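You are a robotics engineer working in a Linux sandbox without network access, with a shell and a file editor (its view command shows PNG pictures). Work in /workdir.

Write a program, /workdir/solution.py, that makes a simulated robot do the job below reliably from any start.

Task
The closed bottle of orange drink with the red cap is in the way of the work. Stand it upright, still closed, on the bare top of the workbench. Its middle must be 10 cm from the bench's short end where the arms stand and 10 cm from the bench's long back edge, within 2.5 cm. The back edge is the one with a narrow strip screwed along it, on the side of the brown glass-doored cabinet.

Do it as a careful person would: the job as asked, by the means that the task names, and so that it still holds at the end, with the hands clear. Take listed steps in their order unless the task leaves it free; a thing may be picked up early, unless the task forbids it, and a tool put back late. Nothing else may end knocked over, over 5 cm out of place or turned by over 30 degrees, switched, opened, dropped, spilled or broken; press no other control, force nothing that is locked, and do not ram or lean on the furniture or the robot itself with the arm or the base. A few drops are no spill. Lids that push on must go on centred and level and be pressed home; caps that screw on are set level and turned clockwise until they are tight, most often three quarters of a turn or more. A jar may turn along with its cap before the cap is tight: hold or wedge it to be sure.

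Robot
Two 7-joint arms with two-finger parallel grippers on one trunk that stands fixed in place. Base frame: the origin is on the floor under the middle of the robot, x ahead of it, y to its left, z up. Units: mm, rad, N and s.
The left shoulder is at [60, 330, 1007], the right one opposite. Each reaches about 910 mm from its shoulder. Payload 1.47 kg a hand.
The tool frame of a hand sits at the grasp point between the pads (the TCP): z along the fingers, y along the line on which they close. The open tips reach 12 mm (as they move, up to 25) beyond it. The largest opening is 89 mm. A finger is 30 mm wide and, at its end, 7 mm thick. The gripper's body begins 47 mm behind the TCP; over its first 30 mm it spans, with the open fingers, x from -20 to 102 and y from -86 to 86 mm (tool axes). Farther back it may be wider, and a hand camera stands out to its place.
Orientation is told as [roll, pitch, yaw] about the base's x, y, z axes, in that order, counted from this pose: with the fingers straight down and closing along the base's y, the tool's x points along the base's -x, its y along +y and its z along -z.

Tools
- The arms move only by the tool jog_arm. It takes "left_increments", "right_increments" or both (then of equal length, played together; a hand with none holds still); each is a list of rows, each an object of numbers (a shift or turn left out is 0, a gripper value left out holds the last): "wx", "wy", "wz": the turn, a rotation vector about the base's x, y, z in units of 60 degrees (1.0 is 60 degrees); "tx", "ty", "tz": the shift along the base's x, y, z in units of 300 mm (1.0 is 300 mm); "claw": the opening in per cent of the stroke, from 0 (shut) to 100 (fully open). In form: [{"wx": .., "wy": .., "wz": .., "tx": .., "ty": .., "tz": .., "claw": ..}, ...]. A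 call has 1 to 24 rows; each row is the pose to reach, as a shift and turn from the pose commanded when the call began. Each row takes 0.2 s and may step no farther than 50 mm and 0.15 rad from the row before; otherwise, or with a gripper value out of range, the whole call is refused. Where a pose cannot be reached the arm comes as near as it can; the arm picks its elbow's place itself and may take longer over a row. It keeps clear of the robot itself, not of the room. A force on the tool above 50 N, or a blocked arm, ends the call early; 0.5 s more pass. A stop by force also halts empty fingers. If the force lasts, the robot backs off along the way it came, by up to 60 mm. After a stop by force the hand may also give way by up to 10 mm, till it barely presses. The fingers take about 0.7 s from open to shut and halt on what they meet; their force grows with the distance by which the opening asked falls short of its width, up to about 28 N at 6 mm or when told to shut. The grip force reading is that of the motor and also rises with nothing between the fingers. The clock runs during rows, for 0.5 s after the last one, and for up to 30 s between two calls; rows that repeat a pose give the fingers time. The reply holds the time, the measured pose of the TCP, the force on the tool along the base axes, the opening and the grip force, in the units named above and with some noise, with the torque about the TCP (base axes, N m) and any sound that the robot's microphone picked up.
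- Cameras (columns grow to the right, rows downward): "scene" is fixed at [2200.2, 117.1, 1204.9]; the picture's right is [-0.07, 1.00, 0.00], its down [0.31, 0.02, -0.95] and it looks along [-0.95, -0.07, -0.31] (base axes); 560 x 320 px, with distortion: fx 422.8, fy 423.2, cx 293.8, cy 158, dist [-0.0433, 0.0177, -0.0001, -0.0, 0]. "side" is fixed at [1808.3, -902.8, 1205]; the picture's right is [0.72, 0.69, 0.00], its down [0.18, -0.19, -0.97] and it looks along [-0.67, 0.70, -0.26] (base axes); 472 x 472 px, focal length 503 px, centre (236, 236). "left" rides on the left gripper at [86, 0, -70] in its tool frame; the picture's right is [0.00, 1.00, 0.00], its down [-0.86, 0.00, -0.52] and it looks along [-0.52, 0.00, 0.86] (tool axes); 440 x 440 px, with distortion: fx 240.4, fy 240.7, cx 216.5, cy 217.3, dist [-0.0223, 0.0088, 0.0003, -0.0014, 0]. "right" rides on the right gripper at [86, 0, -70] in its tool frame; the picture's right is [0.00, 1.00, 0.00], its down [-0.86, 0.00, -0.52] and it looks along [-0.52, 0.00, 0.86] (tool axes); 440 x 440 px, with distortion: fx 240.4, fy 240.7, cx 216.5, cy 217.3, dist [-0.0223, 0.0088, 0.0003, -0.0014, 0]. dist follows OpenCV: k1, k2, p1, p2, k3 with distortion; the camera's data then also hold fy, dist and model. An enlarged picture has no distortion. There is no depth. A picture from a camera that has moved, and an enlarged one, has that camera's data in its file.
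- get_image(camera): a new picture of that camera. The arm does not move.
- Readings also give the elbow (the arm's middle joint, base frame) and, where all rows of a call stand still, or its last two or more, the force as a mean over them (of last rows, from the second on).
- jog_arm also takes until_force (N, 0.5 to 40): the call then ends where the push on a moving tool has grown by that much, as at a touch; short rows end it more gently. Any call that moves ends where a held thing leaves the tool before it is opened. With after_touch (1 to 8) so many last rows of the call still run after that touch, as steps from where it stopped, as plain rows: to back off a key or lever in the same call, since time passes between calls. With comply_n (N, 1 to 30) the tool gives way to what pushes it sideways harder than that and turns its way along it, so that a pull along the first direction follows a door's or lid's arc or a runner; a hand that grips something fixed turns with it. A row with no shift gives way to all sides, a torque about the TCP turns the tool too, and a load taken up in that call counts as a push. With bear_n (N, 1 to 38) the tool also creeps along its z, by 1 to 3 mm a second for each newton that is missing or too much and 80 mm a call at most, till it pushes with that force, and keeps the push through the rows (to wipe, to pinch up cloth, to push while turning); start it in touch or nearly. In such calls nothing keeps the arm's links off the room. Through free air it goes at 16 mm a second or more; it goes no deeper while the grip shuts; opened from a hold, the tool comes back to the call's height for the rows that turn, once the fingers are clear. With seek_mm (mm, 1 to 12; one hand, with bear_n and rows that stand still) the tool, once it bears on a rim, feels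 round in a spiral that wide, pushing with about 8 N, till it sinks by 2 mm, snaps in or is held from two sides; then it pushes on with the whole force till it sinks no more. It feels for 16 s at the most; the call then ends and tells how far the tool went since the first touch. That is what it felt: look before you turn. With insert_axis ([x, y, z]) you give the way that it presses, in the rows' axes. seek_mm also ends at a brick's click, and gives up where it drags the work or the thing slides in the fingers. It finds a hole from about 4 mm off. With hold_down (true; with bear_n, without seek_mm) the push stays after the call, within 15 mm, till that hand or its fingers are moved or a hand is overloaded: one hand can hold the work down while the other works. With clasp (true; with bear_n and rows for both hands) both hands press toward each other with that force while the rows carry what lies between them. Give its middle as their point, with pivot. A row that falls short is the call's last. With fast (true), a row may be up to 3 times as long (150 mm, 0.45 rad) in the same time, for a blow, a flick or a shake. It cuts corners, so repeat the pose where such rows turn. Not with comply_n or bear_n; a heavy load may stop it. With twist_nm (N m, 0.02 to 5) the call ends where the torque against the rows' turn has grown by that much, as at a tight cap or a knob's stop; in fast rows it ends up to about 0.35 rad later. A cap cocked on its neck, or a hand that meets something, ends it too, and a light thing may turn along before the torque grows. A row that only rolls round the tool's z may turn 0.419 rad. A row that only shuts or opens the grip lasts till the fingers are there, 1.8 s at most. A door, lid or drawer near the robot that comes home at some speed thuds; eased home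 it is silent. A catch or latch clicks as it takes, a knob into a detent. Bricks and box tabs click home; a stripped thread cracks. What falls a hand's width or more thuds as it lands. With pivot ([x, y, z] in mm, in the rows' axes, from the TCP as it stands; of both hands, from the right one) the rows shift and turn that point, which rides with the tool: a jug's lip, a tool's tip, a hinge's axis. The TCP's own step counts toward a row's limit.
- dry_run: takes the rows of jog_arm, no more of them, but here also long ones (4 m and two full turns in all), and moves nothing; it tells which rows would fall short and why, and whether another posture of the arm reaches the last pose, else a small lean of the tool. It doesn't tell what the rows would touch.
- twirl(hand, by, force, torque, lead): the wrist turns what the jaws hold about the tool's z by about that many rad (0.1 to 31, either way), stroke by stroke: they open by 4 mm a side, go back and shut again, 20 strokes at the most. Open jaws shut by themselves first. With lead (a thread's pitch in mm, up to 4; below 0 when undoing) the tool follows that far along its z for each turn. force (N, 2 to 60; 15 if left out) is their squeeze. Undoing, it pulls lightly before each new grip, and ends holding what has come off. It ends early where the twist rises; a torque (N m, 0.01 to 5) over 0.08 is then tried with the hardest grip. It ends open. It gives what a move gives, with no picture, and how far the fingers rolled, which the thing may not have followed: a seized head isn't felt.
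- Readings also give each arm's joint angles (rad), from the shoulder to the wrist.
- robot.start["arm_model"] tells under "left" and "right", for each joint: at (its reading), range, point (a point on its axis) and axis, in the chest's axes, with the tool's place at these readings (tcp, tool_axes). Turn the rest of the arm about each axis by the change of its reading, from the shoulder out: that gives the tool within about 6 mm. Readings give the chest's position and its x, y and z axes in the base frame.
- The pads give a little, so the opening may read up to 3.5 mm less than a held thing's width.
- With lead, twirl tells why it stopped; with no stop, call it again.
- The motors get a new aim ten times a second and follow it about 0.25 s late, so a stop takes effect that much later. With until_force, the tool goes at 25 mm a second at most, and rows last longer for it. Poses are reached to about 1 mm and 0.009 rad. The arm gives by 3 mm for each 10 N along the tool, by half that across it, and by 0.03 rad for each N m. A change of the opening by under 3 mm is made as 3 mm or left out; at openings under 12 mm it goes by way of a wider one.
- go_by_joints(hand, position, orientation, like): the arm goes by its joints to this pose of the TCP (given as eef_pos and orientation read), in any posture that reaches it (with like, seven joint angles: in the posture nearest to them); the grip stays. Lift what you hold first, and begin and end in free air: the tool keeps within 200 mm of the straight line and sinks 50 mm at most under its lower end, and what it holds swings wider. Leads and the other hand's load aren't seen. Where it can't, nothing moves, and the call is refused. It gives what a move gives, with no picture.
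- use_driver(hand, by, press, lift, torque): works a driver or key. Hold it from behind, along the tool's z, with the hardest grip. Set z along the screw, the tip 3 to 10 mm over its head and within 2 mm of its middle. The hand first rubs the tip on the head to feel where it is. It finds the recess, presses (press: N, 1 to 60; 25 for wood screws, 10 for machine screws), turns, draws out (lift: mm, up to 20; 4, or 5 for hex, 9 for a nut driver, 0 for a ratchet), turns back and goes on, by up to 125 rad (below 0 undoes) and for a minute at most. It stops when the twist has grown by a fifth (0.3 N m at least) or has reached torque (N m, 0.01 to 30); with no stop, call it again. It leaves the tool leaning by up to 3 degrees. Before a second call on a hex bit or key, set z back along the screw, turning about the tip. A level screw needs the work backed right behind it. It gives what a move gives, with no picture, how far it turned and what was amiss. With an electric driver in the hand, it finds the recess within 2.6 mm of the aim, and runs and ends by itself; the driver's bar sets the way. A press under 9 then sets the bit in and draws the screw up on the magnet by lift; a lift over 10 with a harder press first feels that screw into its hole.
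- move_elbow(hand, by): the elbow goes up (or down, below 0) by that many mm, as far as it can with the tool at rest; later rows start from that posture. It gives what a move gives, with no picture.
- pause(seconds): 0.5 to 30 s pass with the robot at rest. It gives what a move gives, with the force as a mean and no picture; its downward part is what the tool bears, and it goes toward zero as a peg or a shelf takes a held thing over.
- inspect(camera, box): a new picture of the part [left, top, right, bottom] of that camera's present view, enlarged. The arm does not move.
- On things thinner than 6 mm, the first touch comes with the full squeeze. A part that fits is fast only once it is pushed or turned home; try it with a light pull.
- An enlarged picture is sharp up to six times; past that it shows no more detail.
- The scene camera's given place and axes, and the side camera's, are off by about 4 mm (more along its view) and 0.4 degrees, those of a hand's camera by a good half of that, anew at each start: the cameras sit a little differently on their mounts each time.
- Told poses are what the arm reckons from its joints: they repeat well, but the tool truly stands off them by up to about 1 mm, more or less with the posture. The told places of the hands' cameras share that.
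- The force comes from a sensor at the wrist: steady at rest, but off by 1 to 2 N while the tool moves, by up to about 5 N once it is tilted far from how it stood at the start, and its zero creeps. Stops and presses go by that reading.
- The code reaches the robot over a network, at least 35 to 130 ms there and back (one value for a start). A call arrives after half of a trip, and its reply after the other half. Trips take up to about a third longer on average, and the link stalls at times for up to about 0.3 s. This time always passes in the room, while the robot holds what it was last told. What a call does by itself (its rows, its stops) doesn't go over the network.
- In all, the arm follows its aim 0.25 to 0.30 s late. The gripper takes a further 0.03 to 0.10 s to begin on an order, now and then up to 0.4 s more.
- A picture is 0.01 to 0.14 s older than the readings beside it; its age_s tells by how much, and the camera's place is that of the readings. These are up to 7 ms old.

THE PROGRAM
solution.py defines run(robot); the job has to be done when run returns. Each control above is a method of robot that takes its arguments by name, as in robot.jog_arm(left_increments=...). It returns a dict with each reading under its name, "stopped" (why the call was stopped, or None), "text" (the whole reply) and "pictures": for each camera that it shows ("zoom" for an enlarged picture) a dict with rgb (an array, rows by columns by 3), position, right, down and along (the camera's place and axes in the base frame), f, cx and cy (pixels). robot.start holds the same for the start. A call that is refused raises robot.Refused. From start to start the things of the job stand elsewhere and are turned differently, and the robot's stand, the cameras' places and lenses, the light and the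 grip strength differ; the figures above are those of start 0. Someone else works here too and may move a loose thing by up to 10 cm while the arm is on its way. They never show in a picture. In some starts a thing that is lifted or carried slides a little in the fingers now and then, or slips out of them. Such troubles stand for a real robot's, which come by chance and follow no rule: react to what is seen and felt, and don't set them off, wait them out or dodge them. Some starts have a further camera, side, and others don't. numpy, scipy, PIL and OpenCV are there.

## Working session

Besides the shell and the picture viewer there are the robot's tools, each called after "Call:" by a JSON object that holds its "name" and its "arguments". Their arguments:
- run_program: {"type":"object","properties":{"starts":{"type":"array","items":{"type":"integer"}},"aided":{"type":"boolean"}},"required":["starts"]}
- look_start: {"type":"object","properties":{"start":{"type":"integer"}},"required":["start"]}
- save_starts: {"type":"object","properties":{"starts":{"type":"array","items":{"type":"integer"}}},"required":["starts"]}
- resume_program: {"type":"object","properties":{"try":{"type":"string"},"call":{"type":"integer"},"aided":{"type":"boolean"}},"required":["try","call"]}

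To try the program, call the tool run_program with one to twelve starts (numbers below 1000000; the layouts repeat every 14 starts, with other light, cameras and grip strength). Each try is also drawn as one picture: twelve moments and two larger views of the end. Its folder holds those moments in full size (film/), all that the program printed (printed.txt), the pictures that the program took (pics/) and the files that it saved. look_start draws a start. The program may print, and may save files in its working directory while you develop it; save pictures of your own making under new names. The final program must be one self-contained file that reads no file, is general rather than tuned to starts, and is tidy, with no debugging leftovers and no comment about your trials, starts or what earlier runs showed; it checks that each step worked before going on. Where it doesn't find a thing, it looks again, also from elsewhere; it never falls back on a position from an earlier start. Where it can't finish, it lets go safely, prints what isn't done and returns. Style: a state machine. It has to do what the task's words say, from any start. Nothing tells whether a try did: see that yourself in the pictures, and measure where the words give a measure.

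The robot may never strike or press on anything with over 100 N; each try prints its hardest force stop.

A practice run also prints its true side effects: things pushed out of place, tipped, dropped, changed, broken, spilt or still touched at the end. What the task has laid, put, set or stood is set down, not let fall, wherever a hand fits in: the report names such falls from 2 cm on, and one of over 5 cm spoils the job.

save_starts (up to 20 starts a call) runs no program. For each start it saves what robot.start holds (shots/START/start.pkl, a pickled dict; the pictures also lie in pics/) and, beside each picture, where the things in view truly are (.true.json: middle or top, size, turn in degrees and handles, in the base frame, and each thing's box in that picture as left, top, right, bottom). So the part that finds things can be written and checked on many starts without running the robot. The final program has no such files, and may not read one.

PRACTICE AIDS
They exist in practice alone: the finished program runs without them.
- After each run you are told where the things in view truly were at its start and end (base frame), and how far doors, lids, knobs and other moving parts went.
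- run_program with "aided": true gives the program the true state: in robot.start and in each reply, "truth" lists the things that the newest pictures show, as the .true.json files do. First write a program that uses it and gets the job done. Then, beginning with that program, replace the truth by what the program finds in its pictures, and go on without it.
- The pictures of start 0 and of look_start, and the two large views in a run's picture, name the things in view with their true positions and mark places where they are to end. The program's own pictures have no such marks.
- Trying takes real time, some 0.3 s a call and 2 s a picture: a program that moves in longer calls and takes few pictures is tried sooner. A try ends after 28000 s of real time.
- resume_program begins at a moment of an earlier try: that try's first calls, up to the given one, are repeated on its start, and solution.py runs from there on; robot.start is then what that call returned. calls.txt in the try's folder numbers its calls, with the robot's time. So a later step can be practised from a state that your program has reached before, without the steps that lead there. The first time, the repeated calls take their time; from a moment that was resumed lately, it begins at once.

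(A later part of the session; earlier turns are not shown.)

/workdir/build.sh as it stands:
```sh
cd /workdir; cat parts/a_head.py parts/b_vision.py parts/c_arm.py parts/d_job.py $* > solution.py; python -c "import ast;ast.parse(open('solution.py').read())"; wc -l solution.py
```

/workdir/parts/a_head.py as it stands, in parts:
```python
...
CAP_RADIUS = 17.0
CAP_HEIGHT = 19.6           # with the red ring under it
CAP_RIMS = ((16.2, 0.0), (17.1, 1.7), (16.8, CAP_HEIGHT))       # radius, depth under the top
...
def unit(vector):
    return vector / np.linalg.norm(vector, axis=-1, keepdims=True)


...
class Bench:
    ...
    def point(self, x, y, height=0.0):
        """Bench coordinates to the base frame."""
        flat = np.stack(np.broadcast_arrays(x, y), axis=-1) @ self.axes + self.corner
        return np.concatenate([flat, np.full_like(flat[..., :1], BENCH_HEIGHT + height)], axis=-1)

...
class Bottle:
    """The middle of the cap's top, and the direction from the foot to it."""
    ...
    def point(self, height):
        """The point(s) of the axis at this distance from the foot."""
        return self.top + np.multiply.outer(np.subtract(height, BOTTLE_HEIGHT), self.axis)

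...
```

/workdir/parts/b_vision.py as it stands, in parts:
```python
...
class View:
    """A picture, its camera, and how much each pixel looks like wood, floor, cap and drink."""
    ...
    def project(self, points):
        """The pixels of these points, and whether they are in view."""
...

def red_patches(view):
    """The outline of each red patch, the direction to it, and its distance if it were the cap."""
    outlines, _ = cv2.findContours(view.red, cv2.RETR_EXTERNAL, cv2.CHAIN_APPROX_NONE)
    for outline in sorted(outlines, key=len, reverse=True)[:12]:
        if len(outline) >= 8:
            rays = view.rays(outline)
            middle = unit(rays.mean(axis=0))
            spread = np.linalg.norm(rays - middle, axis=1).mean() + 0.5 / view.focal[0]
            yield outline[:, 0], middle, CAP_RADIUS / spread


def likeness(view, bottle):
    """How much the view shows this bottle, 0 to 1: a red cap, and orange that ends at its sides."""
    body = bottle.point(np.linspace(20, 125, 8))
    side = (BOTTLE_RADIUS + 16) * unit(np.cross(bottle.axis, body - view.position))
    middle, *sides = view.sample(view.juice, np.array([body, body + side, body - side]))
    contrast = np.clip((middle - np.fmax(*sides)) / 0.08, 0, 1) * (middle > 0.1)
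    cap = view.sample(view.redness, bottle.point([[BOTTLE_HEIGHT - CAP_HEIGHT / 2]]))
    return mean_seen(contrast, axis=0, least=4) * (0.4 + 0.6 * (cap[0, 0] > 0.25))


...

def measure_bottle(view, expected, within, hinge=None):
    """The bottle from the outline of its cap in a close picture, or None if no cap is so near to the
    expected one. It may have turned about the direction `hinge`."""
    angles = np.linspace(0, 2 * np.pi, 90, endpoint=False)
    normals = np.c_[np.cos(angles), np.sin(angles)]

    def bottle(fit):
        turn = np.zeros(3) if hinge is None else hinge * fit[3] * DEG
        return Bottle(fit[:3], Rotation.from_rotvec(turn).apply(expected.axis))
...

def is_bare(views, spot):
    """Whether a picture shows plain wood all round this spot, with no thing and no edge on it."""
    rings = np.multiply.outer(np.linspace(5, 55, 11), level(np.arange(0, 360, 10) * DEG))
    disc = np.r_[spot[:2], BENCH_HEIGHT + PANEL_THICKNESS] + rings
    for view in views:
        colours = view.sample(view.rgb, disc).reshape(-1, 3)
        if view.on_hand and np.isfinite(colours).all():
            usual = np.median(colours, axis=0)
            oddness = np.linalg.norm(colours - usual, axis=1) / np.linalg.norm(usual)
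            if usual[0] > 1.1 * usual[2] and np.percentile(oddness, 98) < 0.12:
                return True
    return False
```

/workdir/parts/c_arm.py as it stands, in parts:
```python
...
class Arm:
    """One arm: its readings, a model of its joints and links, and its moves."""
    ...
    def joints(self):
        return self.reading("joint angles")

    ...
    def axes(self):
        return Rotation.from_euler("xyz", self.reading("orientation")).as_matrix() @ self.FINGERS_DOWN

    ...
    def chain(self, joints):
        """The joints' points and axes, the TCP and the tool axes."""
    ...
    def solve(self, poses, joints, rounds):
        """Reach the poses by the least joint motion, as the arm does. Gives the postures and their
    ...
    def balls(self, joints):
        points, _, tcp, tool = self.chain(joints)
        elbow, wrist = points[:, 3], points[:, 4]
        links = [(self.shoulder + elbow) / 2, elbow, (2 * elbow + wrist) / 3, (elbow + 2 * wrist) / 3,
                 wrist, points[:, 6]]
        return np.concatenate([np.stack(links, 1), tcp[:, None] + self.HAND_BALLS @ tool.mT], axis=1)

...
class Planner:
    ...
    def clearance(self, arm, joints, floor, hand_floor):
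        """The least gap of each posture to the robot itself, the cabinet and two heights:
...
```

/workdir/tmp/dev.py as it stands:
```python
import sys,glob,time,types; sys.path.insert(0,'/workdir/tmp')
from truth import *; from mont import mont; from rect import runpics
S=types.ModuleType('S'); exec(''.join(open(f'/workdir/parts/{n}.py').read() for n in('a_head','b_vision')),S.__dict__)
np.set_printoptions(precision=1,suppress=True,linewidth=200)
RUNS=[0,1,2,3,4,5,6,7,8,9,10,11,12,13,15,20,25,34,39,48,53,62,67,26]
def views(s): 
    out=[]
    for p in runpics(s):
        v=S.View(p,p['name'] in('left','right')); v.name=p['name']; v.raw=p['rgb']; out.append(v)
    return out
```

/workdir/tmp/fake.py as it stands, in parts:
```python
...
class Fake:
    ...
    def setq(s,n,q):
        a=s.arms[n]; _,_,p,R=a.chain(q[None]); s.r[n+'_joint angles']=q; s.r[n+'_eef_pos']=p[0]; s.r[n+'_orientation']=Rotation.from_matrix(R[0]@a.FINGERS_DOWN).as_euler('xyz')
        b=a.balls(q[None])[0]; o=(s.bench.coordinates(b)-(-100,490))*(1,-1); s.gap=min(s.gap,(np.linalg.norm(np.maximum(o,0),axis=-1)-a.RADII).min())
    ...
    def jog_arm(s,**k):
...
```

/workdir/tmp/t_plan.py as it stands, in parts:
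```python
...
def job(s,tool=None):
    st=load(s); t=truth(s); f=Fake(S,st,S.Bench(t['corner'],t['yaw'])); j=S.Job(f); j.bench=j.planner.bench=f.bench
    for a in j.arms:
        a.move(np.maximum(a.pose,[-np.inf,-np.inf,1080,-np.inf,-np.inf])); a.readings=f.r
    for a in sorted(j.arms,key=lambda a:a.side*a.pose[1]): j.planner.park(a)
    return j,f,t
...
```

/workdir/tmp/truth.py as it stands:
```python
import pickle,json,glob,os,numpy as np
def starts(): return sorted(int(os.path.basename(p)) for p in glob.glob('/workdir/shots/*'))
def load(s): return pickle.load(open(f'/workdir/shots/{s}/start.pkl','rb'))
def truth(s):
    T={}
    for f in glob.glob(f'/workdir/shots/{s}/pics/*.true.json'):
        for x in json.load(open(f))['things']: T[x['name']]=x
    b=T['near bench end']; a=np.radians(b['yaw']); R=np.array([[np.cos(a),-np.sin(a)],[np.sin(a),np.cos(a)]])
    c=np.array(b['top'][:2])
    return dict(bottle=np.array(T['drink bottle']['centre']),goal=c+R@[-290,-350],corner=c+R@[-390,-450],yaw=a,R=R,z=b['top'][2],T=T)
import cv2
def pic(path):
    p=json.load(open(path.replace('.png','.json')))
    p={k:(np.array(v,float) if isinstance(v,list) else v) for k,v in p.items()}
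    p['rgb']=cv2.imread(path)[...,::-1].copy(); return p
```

```bash
cd /workdir && sed -n '/state: plan/,/trouble/p' runs/015_start2/printed.txt | cut -c1-165 | grep -v "seen" | head -70; echo ======; sed -n '/state: grasp/,/state: plan/p' runs/015_start0/printed.txt | cut -c1-150 | head -70
```

```text
state: plan
     29.8 go_by l [ 350.  331. 1130.] [ 0. 75.] open 88.8 F [ 0.  -0.5  0. ] q [ 0.  -0.8 -0.   2.3  0.   1.4  0. ] 
     32.4 go_by r [ 546. -317. 1134.] [-46.  50.] open 88.8 F [-0.1  0.4 -0.2] q [ 0.8 -0.1 -0.4  1.8 -0.8  1.4  1.2] 
     34.1 go_by r [ 714. -189. 1027.] [-58.  10.] open 88.8 F [0.2 0.6 0.2] q [ 0.8  0.7 -0.4  1.4 -1.2  1.4  2. ] 
state: approach
      truth [787.0, -309.0, 832.0] tilt 0 ahead 140.3 up -195.4 lean 0.0 axis at tcp 140.3 cap [787.0, -309.0, 922.0]
     36.4 jog_a r [ 720. -200.  857.] [-58.  10.] open 88.8 F [-0.3  0.1  0. ] q [ 0.8  1.  -0.4  1.4 -1.2  1.3  2.3] 
      truth [787.0, -309.0, 832.0] tilt 0 ahead 128.5 up -25.1 lean 0.0 axis at tcp 128.5 cap [787.0, -309.0, 922.0]
     37.5 jog_a r [ 740. -232.  860.] [-58.  10.] open 88.8 F [-0.6  0.   0.4] q [ 0.7  1.  -0.4  1.4 -1.2  1.2  2.3] 
      truth [787.0, -309.0, 832.0] tilt 0 ahead 90.3 up -27.9 lean 0.0 axis at tcp 90.3 cap [787.0, -309.0, 922.0]
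     38.6 jog_a r [ 764. -270.  852.] [-58.  10.] open 88.8 F [-0.1  0.3  0.2] q [ 0.7  1.  -0.4  1.3 -1.3  1.1  2.3] 
      truth [787.0, -309.0, 832.0] tilt 0 ahead 45.4 up -20.4 lean 0.0 axis at tcp 45.4 cap [787.0, -309.0, 922.0]
     39.9 jog_a r [ 792. -315.  841.] [-58.  10.] open 88.8 F [0.  0.5 0. ] q [ 0.6  1.1 -0.4  1.2 -1.3  1.1  2.3] 
state: grasp
      truth [787.0, -309.0, 832.0] tilt 0 ahead -7.5 up -9.3 lean 0.0 axis at tcp -7.5 cap [787.0, -309.0, 922.0]
     41.7 jog_a r [ 791. -314.  842.] [-58.  10.] open 48.1 F [0.1 0.4 0.6] q [ 0.6  1.1 -0.4  1.2 -1.3  1.1  2.3] 
      truth [787.0, -309.0, 832.0] tilt 0 ahead -6.6 up -9.6 lean 0.0 axis at tcp -6.6 cap [787.0, -309.0, 922.0]
state: carry
     43.5 jog_a r [ 792. -314.  861.] [-58.  10.] open 48.1 F [ 0.1  0.5 -3.4] q [ 0.6  1.1 -0.4  1.3 -1.3  1.1  2.2] 
      truth [788.0, -309.0, 851.0] tilt 0 ahead -6.0 up -10.2 lean 0.0 axis at tcp -6.0 cap [788.0, -309.0, 942.0]
     45.7 jog_a r [ 724. -255.  862.] [-53.  10.] open 48.1 F [-0.2  0.1 -3.7] q [ 0.8  0.9 -0.4  1.6 -1.4  1.1  2.4] 
      truth [720.0, -250.0, 849.0] tilt 0 ahead -6.5 up -12.8 lean 0.0 axis at tcp -6.5 cap [720.0, -250.0, 939.0]
     47.4 jog_a r [ 658. -196.  861.] [-47.  10.] open 48.1 F [-0.3  0.  -3.4] q [ 0.9  0.7 -0.4  1.8 -1.4  1.2  2.5] 
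      truth [653.0, -190.0, 847.0] tilt 1 ahead -7.2 up -13.8 lean 0.0 axis at tcp -7.2 cap [653.0, -190.0, 938.0]
the bottle has slid in the fingers
     48.5 jog_a r [ 659. -196.  865.] [-47.  10.] open 48.1 F [ 0.   0.2 -3.4] q [ 0.9  0.7 -0.4  1.8 -1.4  1.2  2.5] 
      truth [654.0, -191.0, 852.0] tilt 1 ahead -6.7 up -13.4 lean 0.0 axis at tcp -6.7 cap [654.0, -191.0, 943.0]
     50.2 jog_a r [ 593. -136.  865.] [-42.  10.] open 48.1 F [ 0.  -0.1 -3.6] q [ 1.   0.6 -0.3  2.  -1.4  1.2  2.6] 
      truth [588.0, -132.0, 852.0] tilt 1 ahead -6.3 up -12.9 lean -0.9 axis at tcp -6.5 cap [587.0, -131.0, 942.0]
     52.7 jog_a r [526. -77. 864.] [-37.  10.] open 48.1 F [ 0.   0.3 -3.4] q [ 1.2  0.6 -0.2  2.  -1.4  1.3  2.6] 
      truth [521.0, -73.0, 851.0] tilt 0 ahead -6.5 up -13.1 lean -0.5 axis at tcp -6.6 cap [520.0, -73.0, 941.0]
     54.4 jog_a r [460. -17. 865.] [-32.  10.] open 48.1 F [ 0.2  0.  -3.5] q [ 1.3  0.6 -0.2  2.  -1.3  1.4  2.6] 
      truth [455.0, -14.0, 852.0] tilt 1 ahead -6.3 up -13.2 lean -0.9 axis at tcp -6.5 cap [454.0, -13.0, 942.0]
     56.1 jog_a r [393.  43. 865.] [-26.  10.] open 48.1 F [ 0.2 -0.1 -3.4] q [ 1.4  0.6 -0.1  2.  -1.3  1.5  2.6] 
      truth [387.0, 46.0, 852.0] tilt 1 ahead -6.6 up -12.8 lean -0.6 axis at tcp -6.7 cap [386.0, 46.0, 942.0]
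state: set_down
      truth [387.0, 46.0, 851.0] tilt 1 ahead -6.6 up -13.8 lean -1.1 axis at tcp -6.9 cap [385.0, 46.0, 942.0]
     57.4 pause r [392.  43. 865.] [-26.  10.] open 48.1 F [ 0.1  0.1 -3.6] q [ 1.4  0.6 -0.1  2.  -1.3  1.5  2.6] 
     60.4 jog_a r [393.  43. 828.] [-26.  10.] open 48.1 F [-0.1  0.2 -3.2] q [ 1.4  0.7 -0.1  2.  -1.3  1.5  2.7] stopped in row 12 (right hand): the force on the t
     61.4 pause r [393.  43. 828.] [-26.  10.] open 48.1 F [-0.2  0.1 -3.5] q [ 1.4  0.7 -0.1  2.  -1.3  1.5  2.7] 
     62.4 jog_a r [393.  43. 828.] [-26.  10.] open 48.1 F [0.9 0.5 0.8] q [ 1.4  0.7 -0.1  2.  -1.3  1.5  2.6] 
     63.5 pause r [393.  43. 828.] [-26.  10.] open 48.1 F [1.7 0.7 2.5] q [ 1.4  0.7 -0.1  2.  -1.3  1.5  2.6] 
      truth [388.0, 46.0, 814.0] tilt 1 ahead -5.8 up -13.5 lean -0.8 axis at tcp -6.0 cap [387.0, 47.0, 905.0]
state: release
     65.6 jog_a r [393.  43. 828.] [-26.  10.] open 88.8 F [-0.1  0.3  0.4] q [ 1.4  0.7 -0.1  2.  -1.3  1.5  2.6] 
     69.4 jog_a r [308.  85. 843.] [-26.  10.] open 88.8 F [0.1 0.1 0.2] q [ 0.5  1.7  1.5  1.9 -2.6  2.8  2.3] 
trouble: the right hand did not get to its place: it fell short
======
state: grasp
      truth [875.0, -82.0, 832.0] tilt 0 ahead -7.7 up -10.8 lean 0.0 axis at tcp -7.7 cap [875.0, -82.0, 922.0]
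      seen  [874.5 -80.1 832.2] tilt 0.0
     42.8 jog_a r [879. -76. 843.] [47. 10.] open 47.9 F [0.5 1.3 3. ] q [ 0.4  1.3 -0.5  0.9  2.4  0.9 -2.1] 
      truth [875.0, -80.0, 832.0] tilt 0 ahead -6.2 up -11.3 lean 0.5 axis at tcp -6.1 cap [875.0, -79.0, 923.0]
      seen  [874.3 -77.6 832.1] tilt 0.0
state: carry
     43.9 jog_a r [878. -76. 862.] [47. 10.] open 47.9 F [ 0.7  2.5 -2.6] q [ 0.4  1.3 -0.5  0.9  2.3  0.9 -2.1] 
      truth [874.0, -80.0, 851.0] tilt 0 ahead -6.2 up -10.9 lean 0.4 axis at tcp -6.1 cap [875.0, -80.0, 941.0]
      seen  [872.3 -79.4 851.1] tilt 1.1
     45.9 jog_a r [782. -51. 864.] [65. 10.] open 47.3 F [-0.1  2.1 -2.3] q [ 0.5  1.  -0.5  1.3  2.2  1.3 -2.2] 
      truth [780.0, -56.0, 852.0] tilt 0 ahead -5.7 up -11.8 lean 0.0 axis at tcp -5.7 cap [780.0, -56.0, 942.0]
      seen  [777.4 -56.2 852.1] tilt 0.9
     47.8 jog_a r [682. -27. 863.] [83. 10.] open 47.6 F [-0.5  2.2 -1.6] q [ 0.5  0.9 -0.5  1.5  1.9  1.5 -2.3] 
      truth [681.0, -33.0, 851.0] tilt 0 ahead -6.2 up -12.1 lean 0.1 axis at tcp -6.2 cap [682.0, -33.0, 941.0]
      seen  [679.3 -33.6 851. ] tilt 0.9
     49.7 jog_a r [584.  -4. 863.] [102.  10.] open 47.6 F [-1.4  1.4 -1. ] q [ 0.6  0.9 -0.5  1.6  1.7  1.7 -2.4] 
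      truth [586.0, -9.0, 851.0] tilt 0 ahead -5.6 up -12.1 lean -0.5 axis at tcp -5.7 cap [585.0, -10.0, 942.0]
      seen  [583.3 -10.1 851.6] tilt 0.6
     51.6 jog_a r [487.  20. 864.] [120.  10.] open 47.6 F [-2.4  0.7 -0.9] q [ 0.6  0.9 -0.5  1.7  1.5  1.9 -2.5] 
      truth [490.0, 14.0, 852.0] tilt 0 ahead -6.3 up -11.5 lean -0.3 axis at tcp -6.4 cap [491.0, 14.0, 942.0]
      seen  [488.9  12.7 851.9] tilt 0.9
     53.5 jog_a r [388.  42. 864.] [138.  10.] open 47.3 F [-2.3  0.4 -0.1] q [ 0.8  0.8 -0.5  1.7  1.3  2.  -2.6] 
      truth [393.0, 38.0, 848.0] tilt 2 ahead -6.5 up -15.6 lean -1.4 axis at tcp -6.9 cap [395.0, 37.0, 939.0]
      seen  [391.8  36.2 848.4] tilt 0.3
the bottle has slid in the fingers
     54.5 jog_a r [387.  44. 866.] [138.  11.] open 47.3 F [-3.   0.  -0.5] q [ 0.8  0.8 -0.5  1.7  1.3  2.  -2.6] 
      truth [391.0, 39.0, 852.0] tilt 1 ahead -6.1 up -14.3 lean -1.4 axis at tcp -6.5 cap [393.0, 38.0, 942.0]
      seen  [396.1  32.7 852.3] tilt 4.2
the bottle has slid in the fingers
     55.5 jog_a r [383.  47. 868.] [138.   6.] open 47.3 F [-2.9  0.  -0.1] q [ 0.8  0.8 -0.5  1.7  1.4  2.  -2.6] 
      truth [386.0, 44.0, 852.0] tilt 6 ahead -4.6 up -15.7 lean -5.8 axis at tcp -6.2 cap [393.0, 38.0, 942.0]
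      seen  [388.4  38.3 852.3] tilt 1.5
state: set_down
      truth [386.0, 44.0, 853.0] tilt 5 ahead -4.6 up -14.7 lean -5.4 axis at tcp -6.0 cap [392.0, 38.0, 943.0]
      seen  [385.5  41.  852.5] tilt 3.6
the bottle has slid in the fingers
     56.5 jog_a r [386.  44. 866.] [138.  10.] open 47.3 F [-3.1  0.3 -0.2] q [ 0.8  0.8 -0.5  1.7  1.3  2.  -2.6] 
      truth [390.0, 40.0, 851.0] tilt 2 ahead -6.1 up -15.0 lean -1.8 axis at tcp -6.6 cap [392.0, 38.0, 942.0]
      seen  [389.4  38.  851.4] tilt 0.7
     57.7 pause r [386.  44. 866.] [138.  10.] open 47.3 F [-3.   0.3 -0.1] q [ 0.8  0.8 -0.5  1.7  1.3  2.  -2.6] 
     60.6 jog_a r [386.  44. 829.] [138.  10.] open 47.3 F [-2.9  0.4  0.1] q [ 0.8  0.9 -0.5  1.7  1.4  1.9 -2.7] stopped in row 12 (right hand): the
     61.7 pause r [386.  44. 830.] [138.  10.] open 47.3 F [-3.   0.4 -0.2] q [ 0.8  0.9 -0.5  1.7  1.4  1.9 -2.7] 
     62.7 jog_a r [386.  45. 830.] [138.  10.] open 47.3 F [-3.6 -0.1  5.3] q [ 0.8  0.9 -0.5  1.7  1.4  1.9 -2.7] 
     63.7 pause r [386.  45. 830.] [138.  10.] open 47.3 F [-3.7  0.1  6.1] q [ 0.8  0.9 -0.5  1.7  1.4  1.9 -2.7] 
      truth [391.0, 40.0, 815.0] tilt 2 ahead -6.8 up -14.5 lean -1.4 axis at tcp -7.1 cap [393.0, 39.0, 905.0]
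      seen  [394.8  34.1 814.8] tilt 3.3
the bottle has slid in the fingers
     64.9 jog_a r [383.  46. 866.] [138.   7.] open 47.3 F [-2.8  0.2 -0.2] q [ 0.8  0.8 -0.5  1.7  1.3  2.  -2.6] 
      truth [387.0, 43.0, 851.0] tilt 5 ahead -5.6 up -15.3 lean -4.9 axis at tcp -6.9 cap [392.0, 37.0, 941.0]
      seen  [386.9  39.4 851. ] tilt 2.9
     66.0 pause r [383.  47. 866.] [138.   7.] open 47.3 F [-2.9  0.2 -0.2] q [ 0.8  0.8 -0.5  1.7  1.3  2.  -2.6] 
     68.8 jog_a r [383.  47. 831.] [138.   6.] open 47.3 F [-3.3  0.2 -0.1] q [ 0.7  0.9 -0.5  1.7  1.4  2.  -2.7] stopped in row 11 (right hand): the
     69.9 pause r [382.  48. 831.] [138.   7.] open 47.3 F [-2.2  0.5  2.1] q [ 0.8  0.9 -0.5  1.7  1.4  2.  -2.7] 
     70.9 jog_a r [382.  48. 831.] [138.   7.] open 47.3 F [-2.1  1.   2.9] q [ 0.8  0.9 -0.5  1.7  1.4  2.  -2.7] 
     72.0 pause r [382.  48. 831.] [138.   7.] open 47.3 F [-2.4  1.2  3.5] q [ 0.8  0.9 -0.5  1.7  1.4  2.  -2.7] 
      truth [387.0, 44.0, 815.0] tilt 5 ahead -5.9 up -15.7 lean -4.9 axis at tcp -7.2 cap [393.0, 39.0, 906.0]
      seen  [391.2  37.4 815.4] tilt 0.4
state: release
     73.3 jog_a r [382.  47. 829.] [138.   7.] open 88.8 F [-3.   0.2  3.8] q [ 0.8  0.9 -0.5  1.7  1.4  2.  -2.7] 
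     75.5 jog_a r [485. -46. 847.] [138.   7.] open 88.8 F [-3.1  0.4  3.6] q [ 0.5  1.1 -0.5  1.3  1.3  2.2 -2.6] 
     77.5 jog_a r [ 485.  -47. 1027.] [138.   7.] open 88.8 F [-2.9  0.   3.3] q [ 0.5  0.8 -0.5  1.3  1.3  2.3 -2.3] 
state: verify
      truth [380.0, 49.0, 814.0] tilt 0 ahead 142.1 up -212.7 lean 0.0 axis at tcp 142.1 cap [380.0, 49.0, 904.0]
      seen  [375.4  50.  809.3] tilt 0.4
state: plan
state: grasp
      truth [380.0, 49.0, 814.0] tilt 0 ahead -10.1 up -7.9 lean 0.0 axis at tcp -10.1 cap [380.0, 49.0, 904.0]
      seen  [384.6  49.7 812.5] tilt 0.4
     95.9 jog_a l [390.  52. 822.] [33. 10.] open 47.9 F [-0.9 -0.3 -0.4] q [ 1.2  0.6  0.   2.2 -1.3  1.5  2.8] 
```

View /workdir/runs/015_start2/film.png

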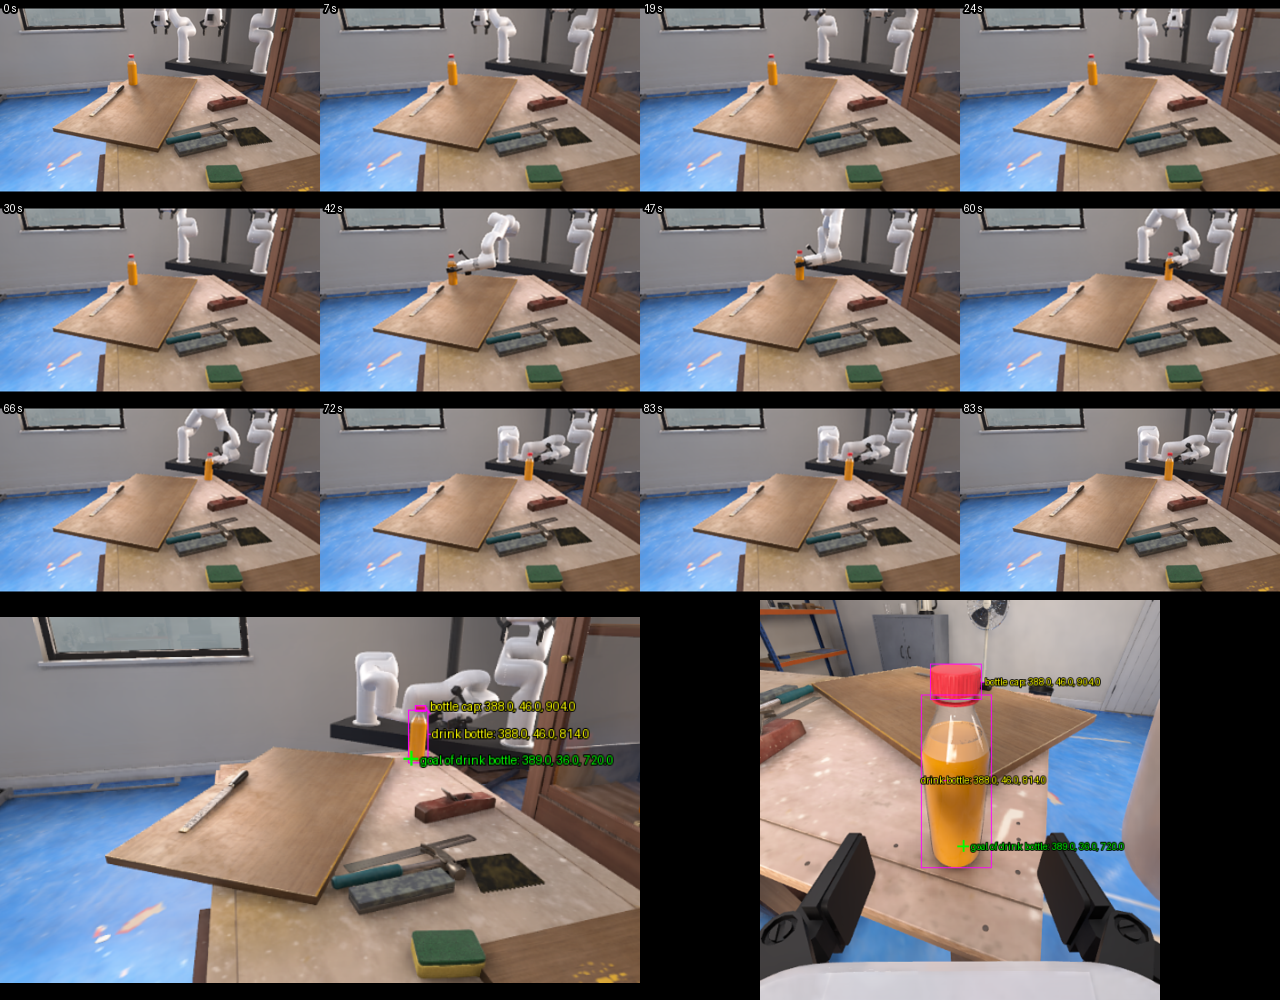

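```bash
cd /workdir && tail -22 runs/015_start2/calls.txt | head -8; cat > tmp/x.py <<'E'


def run(robot):
    np.set_printoptions(precision=2,suppress=True,linewidth=200)
    print([k for k in robot.start])
    s=robot.start
    print(s['right_eef_pos'],s['right_orientation'],s['right_joint angles'],s['right_elbow'])
    R=Rotation.from_euler('xyz',s['right_orientation']).as_matrix()@Arm.FINGERS_DOWN; z=R[:,2]
    for D in (60,90,110,140):
        rows=[dict(zip(('tx','ty','tz'),(-z*d/300).tolist())) for d in np.linspace(0,D,8)[1:]]
        r=robot.dry_run(right_increments=rows); print(D,{k:v for k,v in r.items() if k not in('pictures',)})
    for k in range(7):
        r=robot.jog_arm(right_increments=[dict(zip(('tx','ty','tz'),(-z*20/300).tolist()))])
        print(r['right_eef_pos'],r['right_joint angles'],r['right_elbow'],r['stopped'],r['text'][:200] if k>3 else '')
E
sh build.sh tmp/x.py
```

```text
53 61.4 s pause
54 62.4 s jog_arm
55 63.5 s pause
56 63.6 s get_image
57 65.6 s jog_arm
58 69.4 s jog_arm
59 70.3 s jog_arm
60 71.6 s jog_arm
941 solution.py
```

Call:
{"name": "resume_program", "arguments": {"try": "runs/015_start2", "call": 57}}

```text
start 2: the program ran to its end; ended at 73 s after 11 calls; force stops 0; side effects: none; picture: runs/016_start2/film.png
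truly, at the start (base frame, mm): drink bottle middle [787.0, -309.0, 832.0], turned 34.0 degrees; near bench end top [841.0, 78.0, 720.0], turned -45.0 degrees; bottle cap middle [787.0, -309.0, 922.0], turned 34.0 degrees
truly, at the end (base frame, mm): drink bottle middle [388.0, 46.0, 814.0], turned 66.0 degrees; near bench end top [841.0, 78.0, 720.0], turned -45.0 degrees; bottle cap middle [388.0, 46.0, 904.0], turned 66.0 degrees
 None, 'text': 'every row is in reach', 'every row is in reach': ''}
90 {'stopped': None, 'text': 'every row is in reach', 'every row is in reach': ''}
110 {'stopped': None, 'text': 'right hand would fall short: row 7 (row 7: the arm would meet the other arm; short by 16.0 mm and 0.0 rad; no clear posture reaches the last pose from here; it does with the tool turned by [0.035, -0.017, 0.262] rad about the base axes)', 'right hand would fall short': 'row 7 (row 7: the arm would meet the other arm; short by 16.0 mm and 0.0 rad; no clear posture reaches the last pose from here; it does with the tool turned by [0.035, -0.017, 0.262] rad about the base axes)'}
140 {'stopped': None, 'text': 'right hand would fall short: row 5, 6, 7 (row 5: the arm would meet the other arm; short by 10.0 mm and 0.0 rad; no clear posture reaches the last pose from here; it does with the tool turned by [0.035, -0.017, 0.262] rad about the base axes)', 'right hand would fall short': 'row 5, 6, 7 (row 5: the arm would meet the other arm; short by 10.0 mm and 0.0 rad; no clear posture reaches the last pose from here; it does with the tool turned by [0.035, -0.017, 0.262] rad about the base axes)'}
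[375.0, 52.5, 830.2] [1.41, 0.689, -0.044, 1.944, -1.244, 1.522, 2.644] [99.1, -106.0, 1200.0] None 
[357.0, 61.0, 833.2] [1.435, 0.693, -0.024, 1.925, -1.216, 1.555, 2.639] [91.8, -105.0, 1199.1] None 
[339.1, 69.6, 836.6] [1.461, 0.698, -0.007, 1.902, -1.189, 1.59, 2.632] [86.0, -103.2, 1198.0] None 
[322.1, 78.2, 839.9] [2.103, 0.864, -0.714, 1.918, -0.784, 1.269, 2.426] [-36.0, -98.0, 1167.0] None 
[322.2, 78.2, 839.9] [2.101, 0.864, -0.714, 1.916, -0.784, 1.271, 2.426] [-36.0, -98.0, 1167.0] None clock: 71.3
left_eef_pos: [350.3, 330.1, 1130.2]
left_orientation: [0.0, 0.262, -3.141]
left_force: [-0.5, -0.2, -0.1]
left_ft_torque: [0.03, -0.09, 0.03]
left_opening: 88.8
left_finger_force: 0.0
lef
[322.1, 78.2, 839.9] [2.101, 0.864, -0.714, 1.916, -0.784, 1.271, 2.426] [-36.0, -98.0, 1167.0] None clock: 72.1
left_eef_pos: [350.3, 330.1, 1130.2]
left_orientation: [0.0, 0.262, -3.141]
left_force: [-0.2, -0.3, -0.1]
left_ft_torque: [0.04, -0.04, 0.04]
left_opening: 88.8
left_finger_force: 0.1
lef
[322.1, 78.2, 839.9] [2.101, 0.864, -0.714, 1.916, -0.784, 1.271, 2.426] [-36.0, -98.0, 1167.0] None clock: 72.9
left_eef_pos: [350.3, 330.1, 1130.2]
left_orientation: [0.0, 0.262, -3.141]
left_force: [-0.5, -0.1, 0.3]
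left_ft_torque: [0.0, -0.07, 0.03]
left_opening: 88.8
left_finger_force: 0.1
left_
```

```bash
cd /workdir && cat > tmp/t_gap.py <<'E'
from t_plan import *
j,f,t=job(2); L,R=j.arms; f.setq('left',np.array([0,-.8,0,2.3,0,1.4,0.])); L.readings=R.readings=f.r
print('left balls\n',L.balls(L.joints[None])[0][:6], L.chain(L.joints[None])[0][0])
for q in ([1.435, 0.693, -0.024, 1.925, -1.216, 1.555, 2.639],[1.461, 0.698, -0.007, 1.902, -1.189, 1.59, 2.632],[2.103, 0.864, -0.714, 1.918, -0.784, 1.269, 2.426],[0.6,1.8,1.5,1.9,-2.8,2.9,2.1]):
    q=np.array([q]); P,A,tcp,T=R.chain(q); print('pts',P[0,3:].round().tolist(),tcp, 'gap',j.planner.clearance(R,q,0,0))
    print('  to column',(np.linalg.norm(P[0,3:,:2]-(60,330),axis=1)), 'ax',A[0,4:].round(2).tolist())
E
cd tmp && python t_gap.py; cd ..; ls runs/016_start2/film runs/015_start2/film
```

```text
left balls
 [[ -26.9  329.9 1128. ]
 [-113.8  329.9 1248.9]
 [  -1.7  329.9 1282.8]
 [ 110.4  329.9 1316.6]
 [ 222.4  329.9 1350.4]
 [ 319.4  330.  1274.5]] [[  59.9  329.9 1007.1]
 [  59.9  329.9 1007.1]
 [-150.3  329.8 1211.2]
 [-113.8  329.9 1248.9]
 [ 222.4  329.9 1350.4]
 [ 222.4  329.9 1350.4]
 [ 319.4  330.  1274.5]]
pts [[92.0, -105.0, 1199.0], [133.0, 130.0, 941.0], [133.0, 130.0, 941.0], [224.0, 126.0, 859.0]] [[356.6  61.  833. ]] gap [87.6]
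  to column [436.  212.6 212.6 261.8] ax [[0.09, 0.49, -0.87], [-0.46, -0.75, -0.47], [0.88, -0.43, -0.17]]
pts [[86.0, -103.0, 1198.0], [114.0, 138.0, 944.0], [114.0, 138.0, 944.0], [206.0, 134.0, 862.0]] [[338.8  69.5 836.7]] gap [74.3]
  to column [433.7 199.3 199.3 244.2] ax [[0.06, 0.51, -0.86], [-0.46, -0.75, -0.48], [0.88, -0.43, -0.17]]
pts [[-36.0, -98.0, 1167.0], [90.0, 136.0, 939.0], [90.0, 136.0, 939.0], [189.0, 143.0, 865.0]] [[321.6  78.  839.9]] gap [2.1]
  to column [439.2 196.3 196.3 227.2] ax [[0.43, 0.49, -0.76], [-0.43, -0.63, -0.65], [0.88, -0.43, -0.17]]
pts [[265.0, -126.0, 937.0], [34.0, 137.0, 921.0], [34.0, 137.0, 921.0], [143.0, 158.0, 868.0]] [[277.5  96.1 846.8]] gap [69.2]
  to column [500.2 194.3 194.3 190.8] ax [[-0.81, 0.59, 0.01], [-0.33, -0.44, -0.84], [0.9, -0.41, -0.14]]
runs/015_start2/film:
00_0s.png
01_7s.png
02_19s.png
03_24s.png
04_30s.png
05_42s.png
06_47s.png
07_60s.png
08_66s.png
09_72s.png
10_83s.png
11_83s.png

runs/016_start2/film:
00_0s.png
01_7s.png
02_12s.png
03_24s.png
04_30s.png
05_36s.png
06_42s.png
07_47s.png
08_53s.png
09_66s.png
10_71s.png
11_73s.png
```

```bash
cd /workdir && cat tmp/rect.py | head -30; cat runs/015_start0/pics/045_right.json 2>/dev/null | head -5 | cut -c1-600; ls runs/015_start0/pics | grep png | tr '\n' ' '; grep -c truth runs/015_start0/printed.txt; grep -c get_image runs/015_start0/calls.txt; ls runs/015_start0
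```

```text
import sys,glob; sys.path.insert(0,'/workdir/tmp')
from truth import *; from geo import *; from mont import mont
def runpics(s):
    r=sorted(glob.glob(f'/workdir/runs/009_start{s}')+glob.glob(f'/workdir/runs/010_start{s}'))[0]
    out=[]
    for f in sorted(glob.glob(r+'/pics/*.png')):
        p=pic(f); p['name']=f.split('_')[-1][:-4]; p['file']=f; out.append(p)
    return out
if __name__=='__main__':
    ims=[];lb=[]
    for s in map(int,sys.argv[1:]):
        xs,ys=np.meshgrid(np.arange(1400,0,-5.),np.arange(900,-900,-5.),indexing='ij')
        G=np.stack([xs,ys,0*xs+720],-1)
        for p in runpics(s)[:8]:
            uv=project(p,G).astype(np.float32)
            ims.append(cv2.remap(p['rgb'][...,::-1].copy(),uv[...,0],uv[...,1],cv2.INTER_LINEAR)); lb.append(f"{s} {p['name']}")
    mont(ims,'/workdir/tmp/m.png',4,1.0,lb)
000_left.png 000_right.png 000_scene.png 000_side.png 006_left.png 008_left.png 014_right.png 017_right.png 021_left.png 023_left.png 029_right.png 031_right.png 033_right.png 035_right.png 038_right.png 040_right.png 042_right.png 044_right.png 047_right.png 049_right.png 052_right.png 054_right.png 056_right.png 058_right.png 059_right.png 061_right.png 069_right.png 071_right.png 078_right.png 083_right.png 090_left.png 092_left.png 094_left.png 096_left.png 099_left.png 101_left.png 103_left.png 105_left.png 107_left.png 110_left.png 111_left.png 118_left.png 123_left.png 39
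39
calls.txt
film
film.png
pics
printed.txt
solution.py
```

```bash
cd /workdir && python - <<'E'
p='parts/b_vision.py'; s=open(p).read()
a=s.index("def red_patches"); b=s.index("def likeness")
s=s[:a]+'''def red_patches(view):
    """The outline of each red patch, the direction to it, and its distance if it were the cap.
    Hollows in the outline, as glare makes them, are left out."""
    outlines, _ = cv2.findContours(view.red, cv2.RETR_EXTERNAL, cv2.CHAIN_APPROX_NONE)
    for outline in sorted(outlines, key=len, reverse=True)[:12]:
        if len(outline) >= 8:
            hull = cv2.convexHull(outline)
            outline = np.array([point for point in outline[:, 0].tolist() if cv2.pointPolygonTest(hull, point, True) < 2])
            rays = view.rays(outline)
            middle = unit(rays.mean(axis=0))
            spread = np.linalg.norm(rays - middle, axis=1).mean() + 0.5 / view.focal[0]
            yield outline, middle, CAP_RADIUS / spread


'''+s[b:]
a=s.index("def measure_bottle"); b=s.index("def is_bare")
s=s[:a]+'''def measure_bottle(view, expected, within, pivot=None):
    """The bottle from the outline of its cap in a close picture, or None if no cap is so near to the
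    expected one. Its axis passes through `pivot` if that is given, and is as expected otherwise."""
    angles = np.linspace(0, 2 * np.pi, 90, endpoint=False)
    normals = np.c_[np.cos(angles), np.sin(angles)]

    def bottle(top):
        return Bottle(top, expected.axis if pivot is None else unit(top - pivot))

    def misses(top, outline):
        """How many pixels each point of the outline lies outside the cap's."""
        axis = bottle(top).axis
        first = unit(np.cross(axis, view.axes[2]))
        ring = normals @ [first, np.cross(axis, first)]
        rims = np.concatenate([top + radius * ring - depth * axis for radius, depth in CAP_RIMS])
        return (outline @ normals.T - (view.project(rims)[0] @ normals.T).max(axis=0)).max(axis=1) + 0.65

    for outline, ray, distance in red_patches(view):
        top = view.position + distance * ray + expected.axis * CAP_HEIGHT / 2
        outline = outline[((outline > 0) & (outline < view.size - 1)).all(axis=1)]
        if len(outline) < 30 or np.linalg.norm(top - expected.top) > within + 0.4 * distance:
            continue
        for loss in ("soft_l1", "cauchy"):
            top = least_squares(misses, top, args=(outline,), loss=loss, f_scale=0.7, max_nfev=40).x
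        on_outline = np.abs(misses(top, outline)) < 1 + 0.5 * view.focal[0] / distance
        if on_outline.mean() > 0.55 and np.linalg.norm(top - expected.top) < within:
            return bottle(top)
    return None


'''+s[b:]
open(p,'w').write(s)
E
cat > tmp/rec.py <<'E'
from dev import *
import re
def recorded(run):
    """(view, state, truth centre, cap, opening) for each hand picture of an aided traced run"""
    fs=[f for f in sorted(glob.glob(f'/workdir/runs/{run}/pics/*.png')) if '000_' not in f and f.split('_')[-1][:-4] in('left','right')]
    out=[]; state=None; op=88
    for l in open(f'/workdir/runs/{run}/printed.txt'):
        if l.startswith('state:'): state=l.split()[1]
        m=re.search(r' open ([\d.]+)',l)
        if m: op=float(m[1])
        if l.strip().startswith('truth'):
            v=[np.array(eval(x)) for x in re.findall(r'\[[^\]]*\]',l)]
            out.append((state,v[0] if v else None,v[1] if len(v)>1 else None,op))
    assert len(out)==len(fs),(run,len(out),len(fs))
    for f,o in zip(fs,out):
        v=S.View(pic(f),True); v.file=f
        yield (v,*o)
E
cat > tmp/t_hand.py <<'E'
from rec import *
for run in sys.argv[1:]:
    print(run); piv=None
    for v,state,c,cap,op in recorded(run):
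        if state in('survey','find_corner') or cap is None: continue
        ax=S.unit(cap-c); true=S.Bottle(c+98*ax,ax)
        A=np.linalg.solve(S.CAMERA_AXES,v.axes).T; tcp=v.position-A@S.CAMERA_PLACE
        t0=time.time()
        b=S.measure_bottle(v,S.Bottle(true.top+[5,5,5]),70,None if piv is None or op>60 else tcp+A@piv)
        if op>60: piv=None
        elif piv is None: piv=A.T@(np.r_[b.top[:2],tcp[2]]-tcp)
        print(v.file[-13:],state,op,'none' if b is None else f"err {b.point(94)-c} foot {b.point(0)-true.point(0)} tilt {np.degrees(np.arccos(min(1,b.axis[2]))):.1f} true {np.degrees(np.arccos(ax[2])):.1f} d {np.linalg.norm(v.position-cap):.0f} t {time.time()-t0:.2f}")
E
cd tmp; python t_hand.py 015_start0 015_start3 015_start9
```

```text
015_start0
029_right.png approach 88.8 err [ 4.1  8.  -8.7] foot [ 4.1  8.  -8.7] tilt 0.0 true 0.0 d 277 t 0.02
031_right.png approach 88.8 err [ 2.   5.2 -0.6] foot [ 2.   5.2 -0.6] tilt 0.0 true 0.0 d 189 t 0.01
033_right.png approach 88.8 err [ 1.2  4.4 -0.6] foot [ 1.2  4.4 -0.6] tilt 0.0 true 0.0 d 148 t 0.01
035_right.png approach 88.8 err [ 0.4  3.2 -0.3] foot [ 0.4  3.2 -0.3] tilt 0.0 true 0.0 d 105 t 0.01
038_right.png grasp 88.8 err [-0.5  1.9  0.2] foot [-0.5  1.9  0.2] tilt 0.0 true 0.0 d 50 t 0.01
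040_right.png grasp 47.9 err [-0.7  2.4  0.1] foot [-0.7  3.5  0.1] tilt 0.0 true 0.6 d 52 t 0.02
042_right.png carry 47.9 err [-0.8  2.6 -0.2] foot [-0.2  3.2 -0.2] tilt 0.5 true 0.6 d 52 t 0.02
044_right.png carry 47.3 err [-2.   1.8 -0.1] foot [-2.2  2.3 -0.1] tilt 0.3 true 0.0 d 52 t 0.02
047_right.png carry 47.6 err [-2.2  1.3 -0.2] foot [-1.9  1.6 -0.2] tilt 0.5 true 0.6 d 52 t 0.01
049_right.png carry 47.6 err [-2.9  0.4  0.4] foot [-4.  -0.2  0.4] tilt 0.2 true 0.9 d 51 t 0.02
052_right.png carry 47.6 err [-2.6  0.6 -0.3] foot [-2.3  1.  -0.3] tilt 0.5 true 0.6 d 51 t 0.02
054_right.png carry 47.3 err [-4.   0.6  0.5] foot [-5.2  2.4  0.5] tilt 2.6 true 1.4 d 49 t 0.02
056_right.png carry 47.3 err [-3.2  0.4  0. ] foot [-4.4  1.4  0.1] tilt 2.4 true 1.4 d 50 t 0.02
058_right.png carry 47.3 err [-3.4 -0.2  0.7] foot [-3.9  0.7  0.8] tilt 6.4 true 5.8 d 49 t 0.02
059_right.png set_down 47.3 err [-3.8  0.1 -0.1] foot [-5.3  1.   0.1] tilt 6.4 true 5.4 d 49 t 0.02
061_right.png set_down 47.3 err [-3.3  0.   0.5] foot [-4.8  0.7  0.5] tilt 2.8 true 1.8 d 50 t 0.02
069_right.png set_down 47.3 err [-3.8  0.4 -0.4] foot [-5.2  2.  -0.3] tilt 2.7 true 1.4 d 50 t 0.02
071_right.png set_down 47.3 err [-3.7  0.   0.4] foot [-5.7  0.6  0.5] tilt 6.1 true 5.0 d 50 t 0.02
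078_right.png set_down 47.3 err [-4.2  0.1  0.9] foot [-5.9  1.3  1.1] tilt 6.2 true 4.9 d 49 t 0.02
083_right.png verify 88.8 err [-5.2  1.5 -4.8] foot [-5.2  1.5 -4.8] tilt 0.0 true 0.0 d 295 t 0.01
/090_left.png approach 88.8 err [ 8.7  4.8 -7.5] foot [ 8.7  4.8 -7.5] tilt 0.0 true 0.0 d 295 t 0.01
/092_left.png approach 88.8 err [ 6.7  2.7 -1.9] foot [ 6.7  2.7 -1.9] tilt 0.0 true 0.0 d 186 t 0.01
/094_left.png approach 88.8 err [ 5.5  2.  -1.8] foot [ 5.5  2.  -1.8] tilt 0.0 true 0.0 d 146 t 0.01
/096_left.png approach 88.8 err [ 5.6  2.  -1.8] foot [ 5.6  2.  -1.8] tilt 0.0 true 0.0 d 101 t 0.01
/099_left.png grasp 88.8 err [ 4.1  1.1 -1.5] foot [ 4.1  1.1 -1.5] tilt 0.0 true 0.0 d 46 t 0.02
/101_left.png grasp 47.9 err [ 5.4  0.9 -1.6] foot [ 6.5  0.9 -1.6] tilt 0.0 true 0.6 d 47 t 0.02
/103_left.png carry 47.9 err [ 5.2  0.4 -2. ] foot [ 6.  -0.2 -2. ] tilt 0.6 true 0.0 d 48 t 0.02
/105_left.png carry 47.9 err [ 5.2  0.4 -1.3] foot [ 5.2 -0.2 -1.3] tilt 0.3 true 0.0 d 47 t 0.02
/107_left.png carry 47.9 err [ 4.3  0.2 -1.6] foot [ 4.4 -0.2 -1.6] tilt 0.3 true 0.0 d 48 t 0.02
/110_left.png carry 47.9 err [ 4.9  0.5 -1.3] foot [ 5.1  0.1 -1.3] tilt 0.3 true 0.0 d 47 t 0.02
/111_left.png set_down 47.9 err [ 4.8  0.6 -1.4] foot [ 5.   0.1 -1.4] tilt 0.3 true 0.0 d 47 t 0.02
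/118_left.png set_down 48.4 err [ 4.9  0.  -1.8] foot [ 5.  -1.1 -1.8] tilt 0.1 true 0.6 d 47 t 0.02
/123_left.png verify 88.8 err [ 8.3  3.9 -7.7] foot [ 8.3  3.9 -7.7] tilt 0.0 true 0.0 d 286 t 0.01
015_start3
027_right.png approach 88.8 err [-1.7  6.  -0.8] foot [-1.7  6.  -0.8] tilt 0.0 true 0.0 d 282 t 0.01
029_right.png approach 88.8 err [-2.5  4.9  2.8] foot [-2.5  4.9  2.8] tilt 0.0 true 0.0 d 193 t 0.01
032_right.png approach 88.8 err [-2.6  3.8  3.3] foot [-2.6  3.8  3.3] tilt 0.0 true 0.0 d 151 t 0.01
034_right.png approach 88.8 err [-3.2  3.2  3.3] foot [-3.2  3.2  3.3] tilt 0.0 true 0.0 d 106 t 0.01
036_right.png grasp 88.8 err [-3.5  2.1  3.2] foot [-3.5  2.1  3.2] tilt 0.0 true 0.0 d 53 t 0.01
038_right.png grasp 46.8 err [-3.5  2.   3.5] foot [-3.5  2.   3.5] tilt 0.0 true 0.0 d 54 t 0.01
041_right.png carry 46.8 err [-3.4  1.7  3.2] foot [-3.   1.3  3.2] tilt 0.5 true 0.9 d 55 t 0.02
043_right.png carry 46.8 err [-3.3  0.9  2.9] foot [-3.1  0.9  2.9] tilt 0.5 true 0.6 d 55 t 0.01
045_right.png carry 46.8 err [-4.1  1.   2.6] foot [-4.1  1.   2.6] tilt 0.6 true 0.6 d 54 t 0.01
048_right.png carry 46.8 err [-3.4  0.9  3.1] foot [-2.9  2.3  3.1] tilt 0.9 true 0.6 d 55 t 0.02
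050_right.png carry 46.8 err [-3.7 -0.3  3.1] foot [-3.4  0.2  3.1] tilt 1.0 true 0.9 d 54 t 0.02
052_right.png carry 46.8 err [-3.1 -0.9  2.7] foot [-2.7 -0.9  2.7] tilt 0.7 true 0.9 d 53 t 0.01
055_right.png carry 46.8 err [-3.3 -1.3  3.4] foot [-4.5 -1.1  3.4] tilt 1.0 true 0.6 d 54 t 0.02
056_right.png set_down 46.8 err [-3.3 -1.4  3.5] foot [-4.5 -1.2  3.5] tilt 1.1 true 0.6 d 54 t 0.02
063_right.png set_down 46.8 err [-3.  -1.2  3.2] foot [-2.9 -0.3  3.2] tilt 0.8 true 0.6 d 54 t 0.02
068_right.png verify 88.8 err [-4.8  0.8  0.7] foot [-4.8  0.8  0.7] tilt 0.0 true 0.0 d 289 t 0.01
015_start9
/027_left.png approach 88.8 err [  5.7   0.5 -10.1] foot [  5.7   0.5 -10.1] tilt 0.0 true 0.0 d 285 t 0.01
/029_left.png approach 88.8 err [ 3.9 -0.7 -3.8] foot [ 3.9 -0.7 -3.8] tilt 0.0 true 0.0 d 191 t 0.01
/032_left.png approach 88.8 err [ 2.9 -1.1 -3.4] foot [ 2.9 -1.1 -3.4] tilt 0.0 true 0.0 d 148 t 0.01
/034_left.png approach 88.8 err [ 2.  -1.8 -3. ] foot [ 2.  -1.8 -3. ] tilt 0.0 true 0.0 d 106 t 0.01
/036_left.png grasp 88.8 err [ 0.9 -2.  -2.5] foot [ 0.9 -2.  -2.5] tilt 0.0 true 0.0 d 52 t 0.01
/039_left.png grasp 48.3 err [ 1.6 -2.  -2.7] foot [ 1.6 -2.  -2.7] tilt 0.0 true 0.0 d 53 t 0.01
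/041_left.png carry 48.3 err [ 1.5 -2.2 -2.4] foot [ 1.3 -3.2 -2.5] tilt 0.1 true 0.6 d 52 t 0.02
/043_left.png carry 48.3 err [ 1.8 -1.1 -3.1] foot [ 2.1 -0.7 -3.1] tilt 0.4 true 0.6 d 53 t 0.02
/045_left.png carry 48.3 err [ 0.8 -1.6 -2.6] foot [-0.1 -1.7 -2.6] tilt 0.1 true 0.6 d 53 t 0.01
/048_left.png carry 48.3 err [ 1.1 -1.3 -2.5] foot [ 0.6 -1.7 -2.5] tilt 0.4 true 0.0 d 52 t 0.02
/050_left.png carry 48.3 err [ 1.1 -0.8 -3. ] foot [ 1.  -1.3 -3. ] tilt 0.3 true 0.0 d 53 t 0.02
/052_left.png carry 48.3 err [ 0.7 -0.8 -2.6] foot [ 0.3 -1.  -2.6] tilt 0.4 true 0.6 d 53 t 0.02
/053_left.png set_down 48.3 err [ 0.8 -0.7 -2.6] foot [ 0.4 -0.9 -2.6] tilt 0.4 true 0.6 d 53 t 0.02
/060_left.png set_down 48.3 err [ 0.6 -0.3 -2.3] foot [ 0.6 -0.5 -2.3] tilt 0.1 true 0.0 d 53 t 0.02
/065_left.png verify 88.8 err [  3.6   3.5 -10.3] foot [  3.6   3.5 -10.3] tilt 0.0 true 0.0 d 289 t 0.01
```

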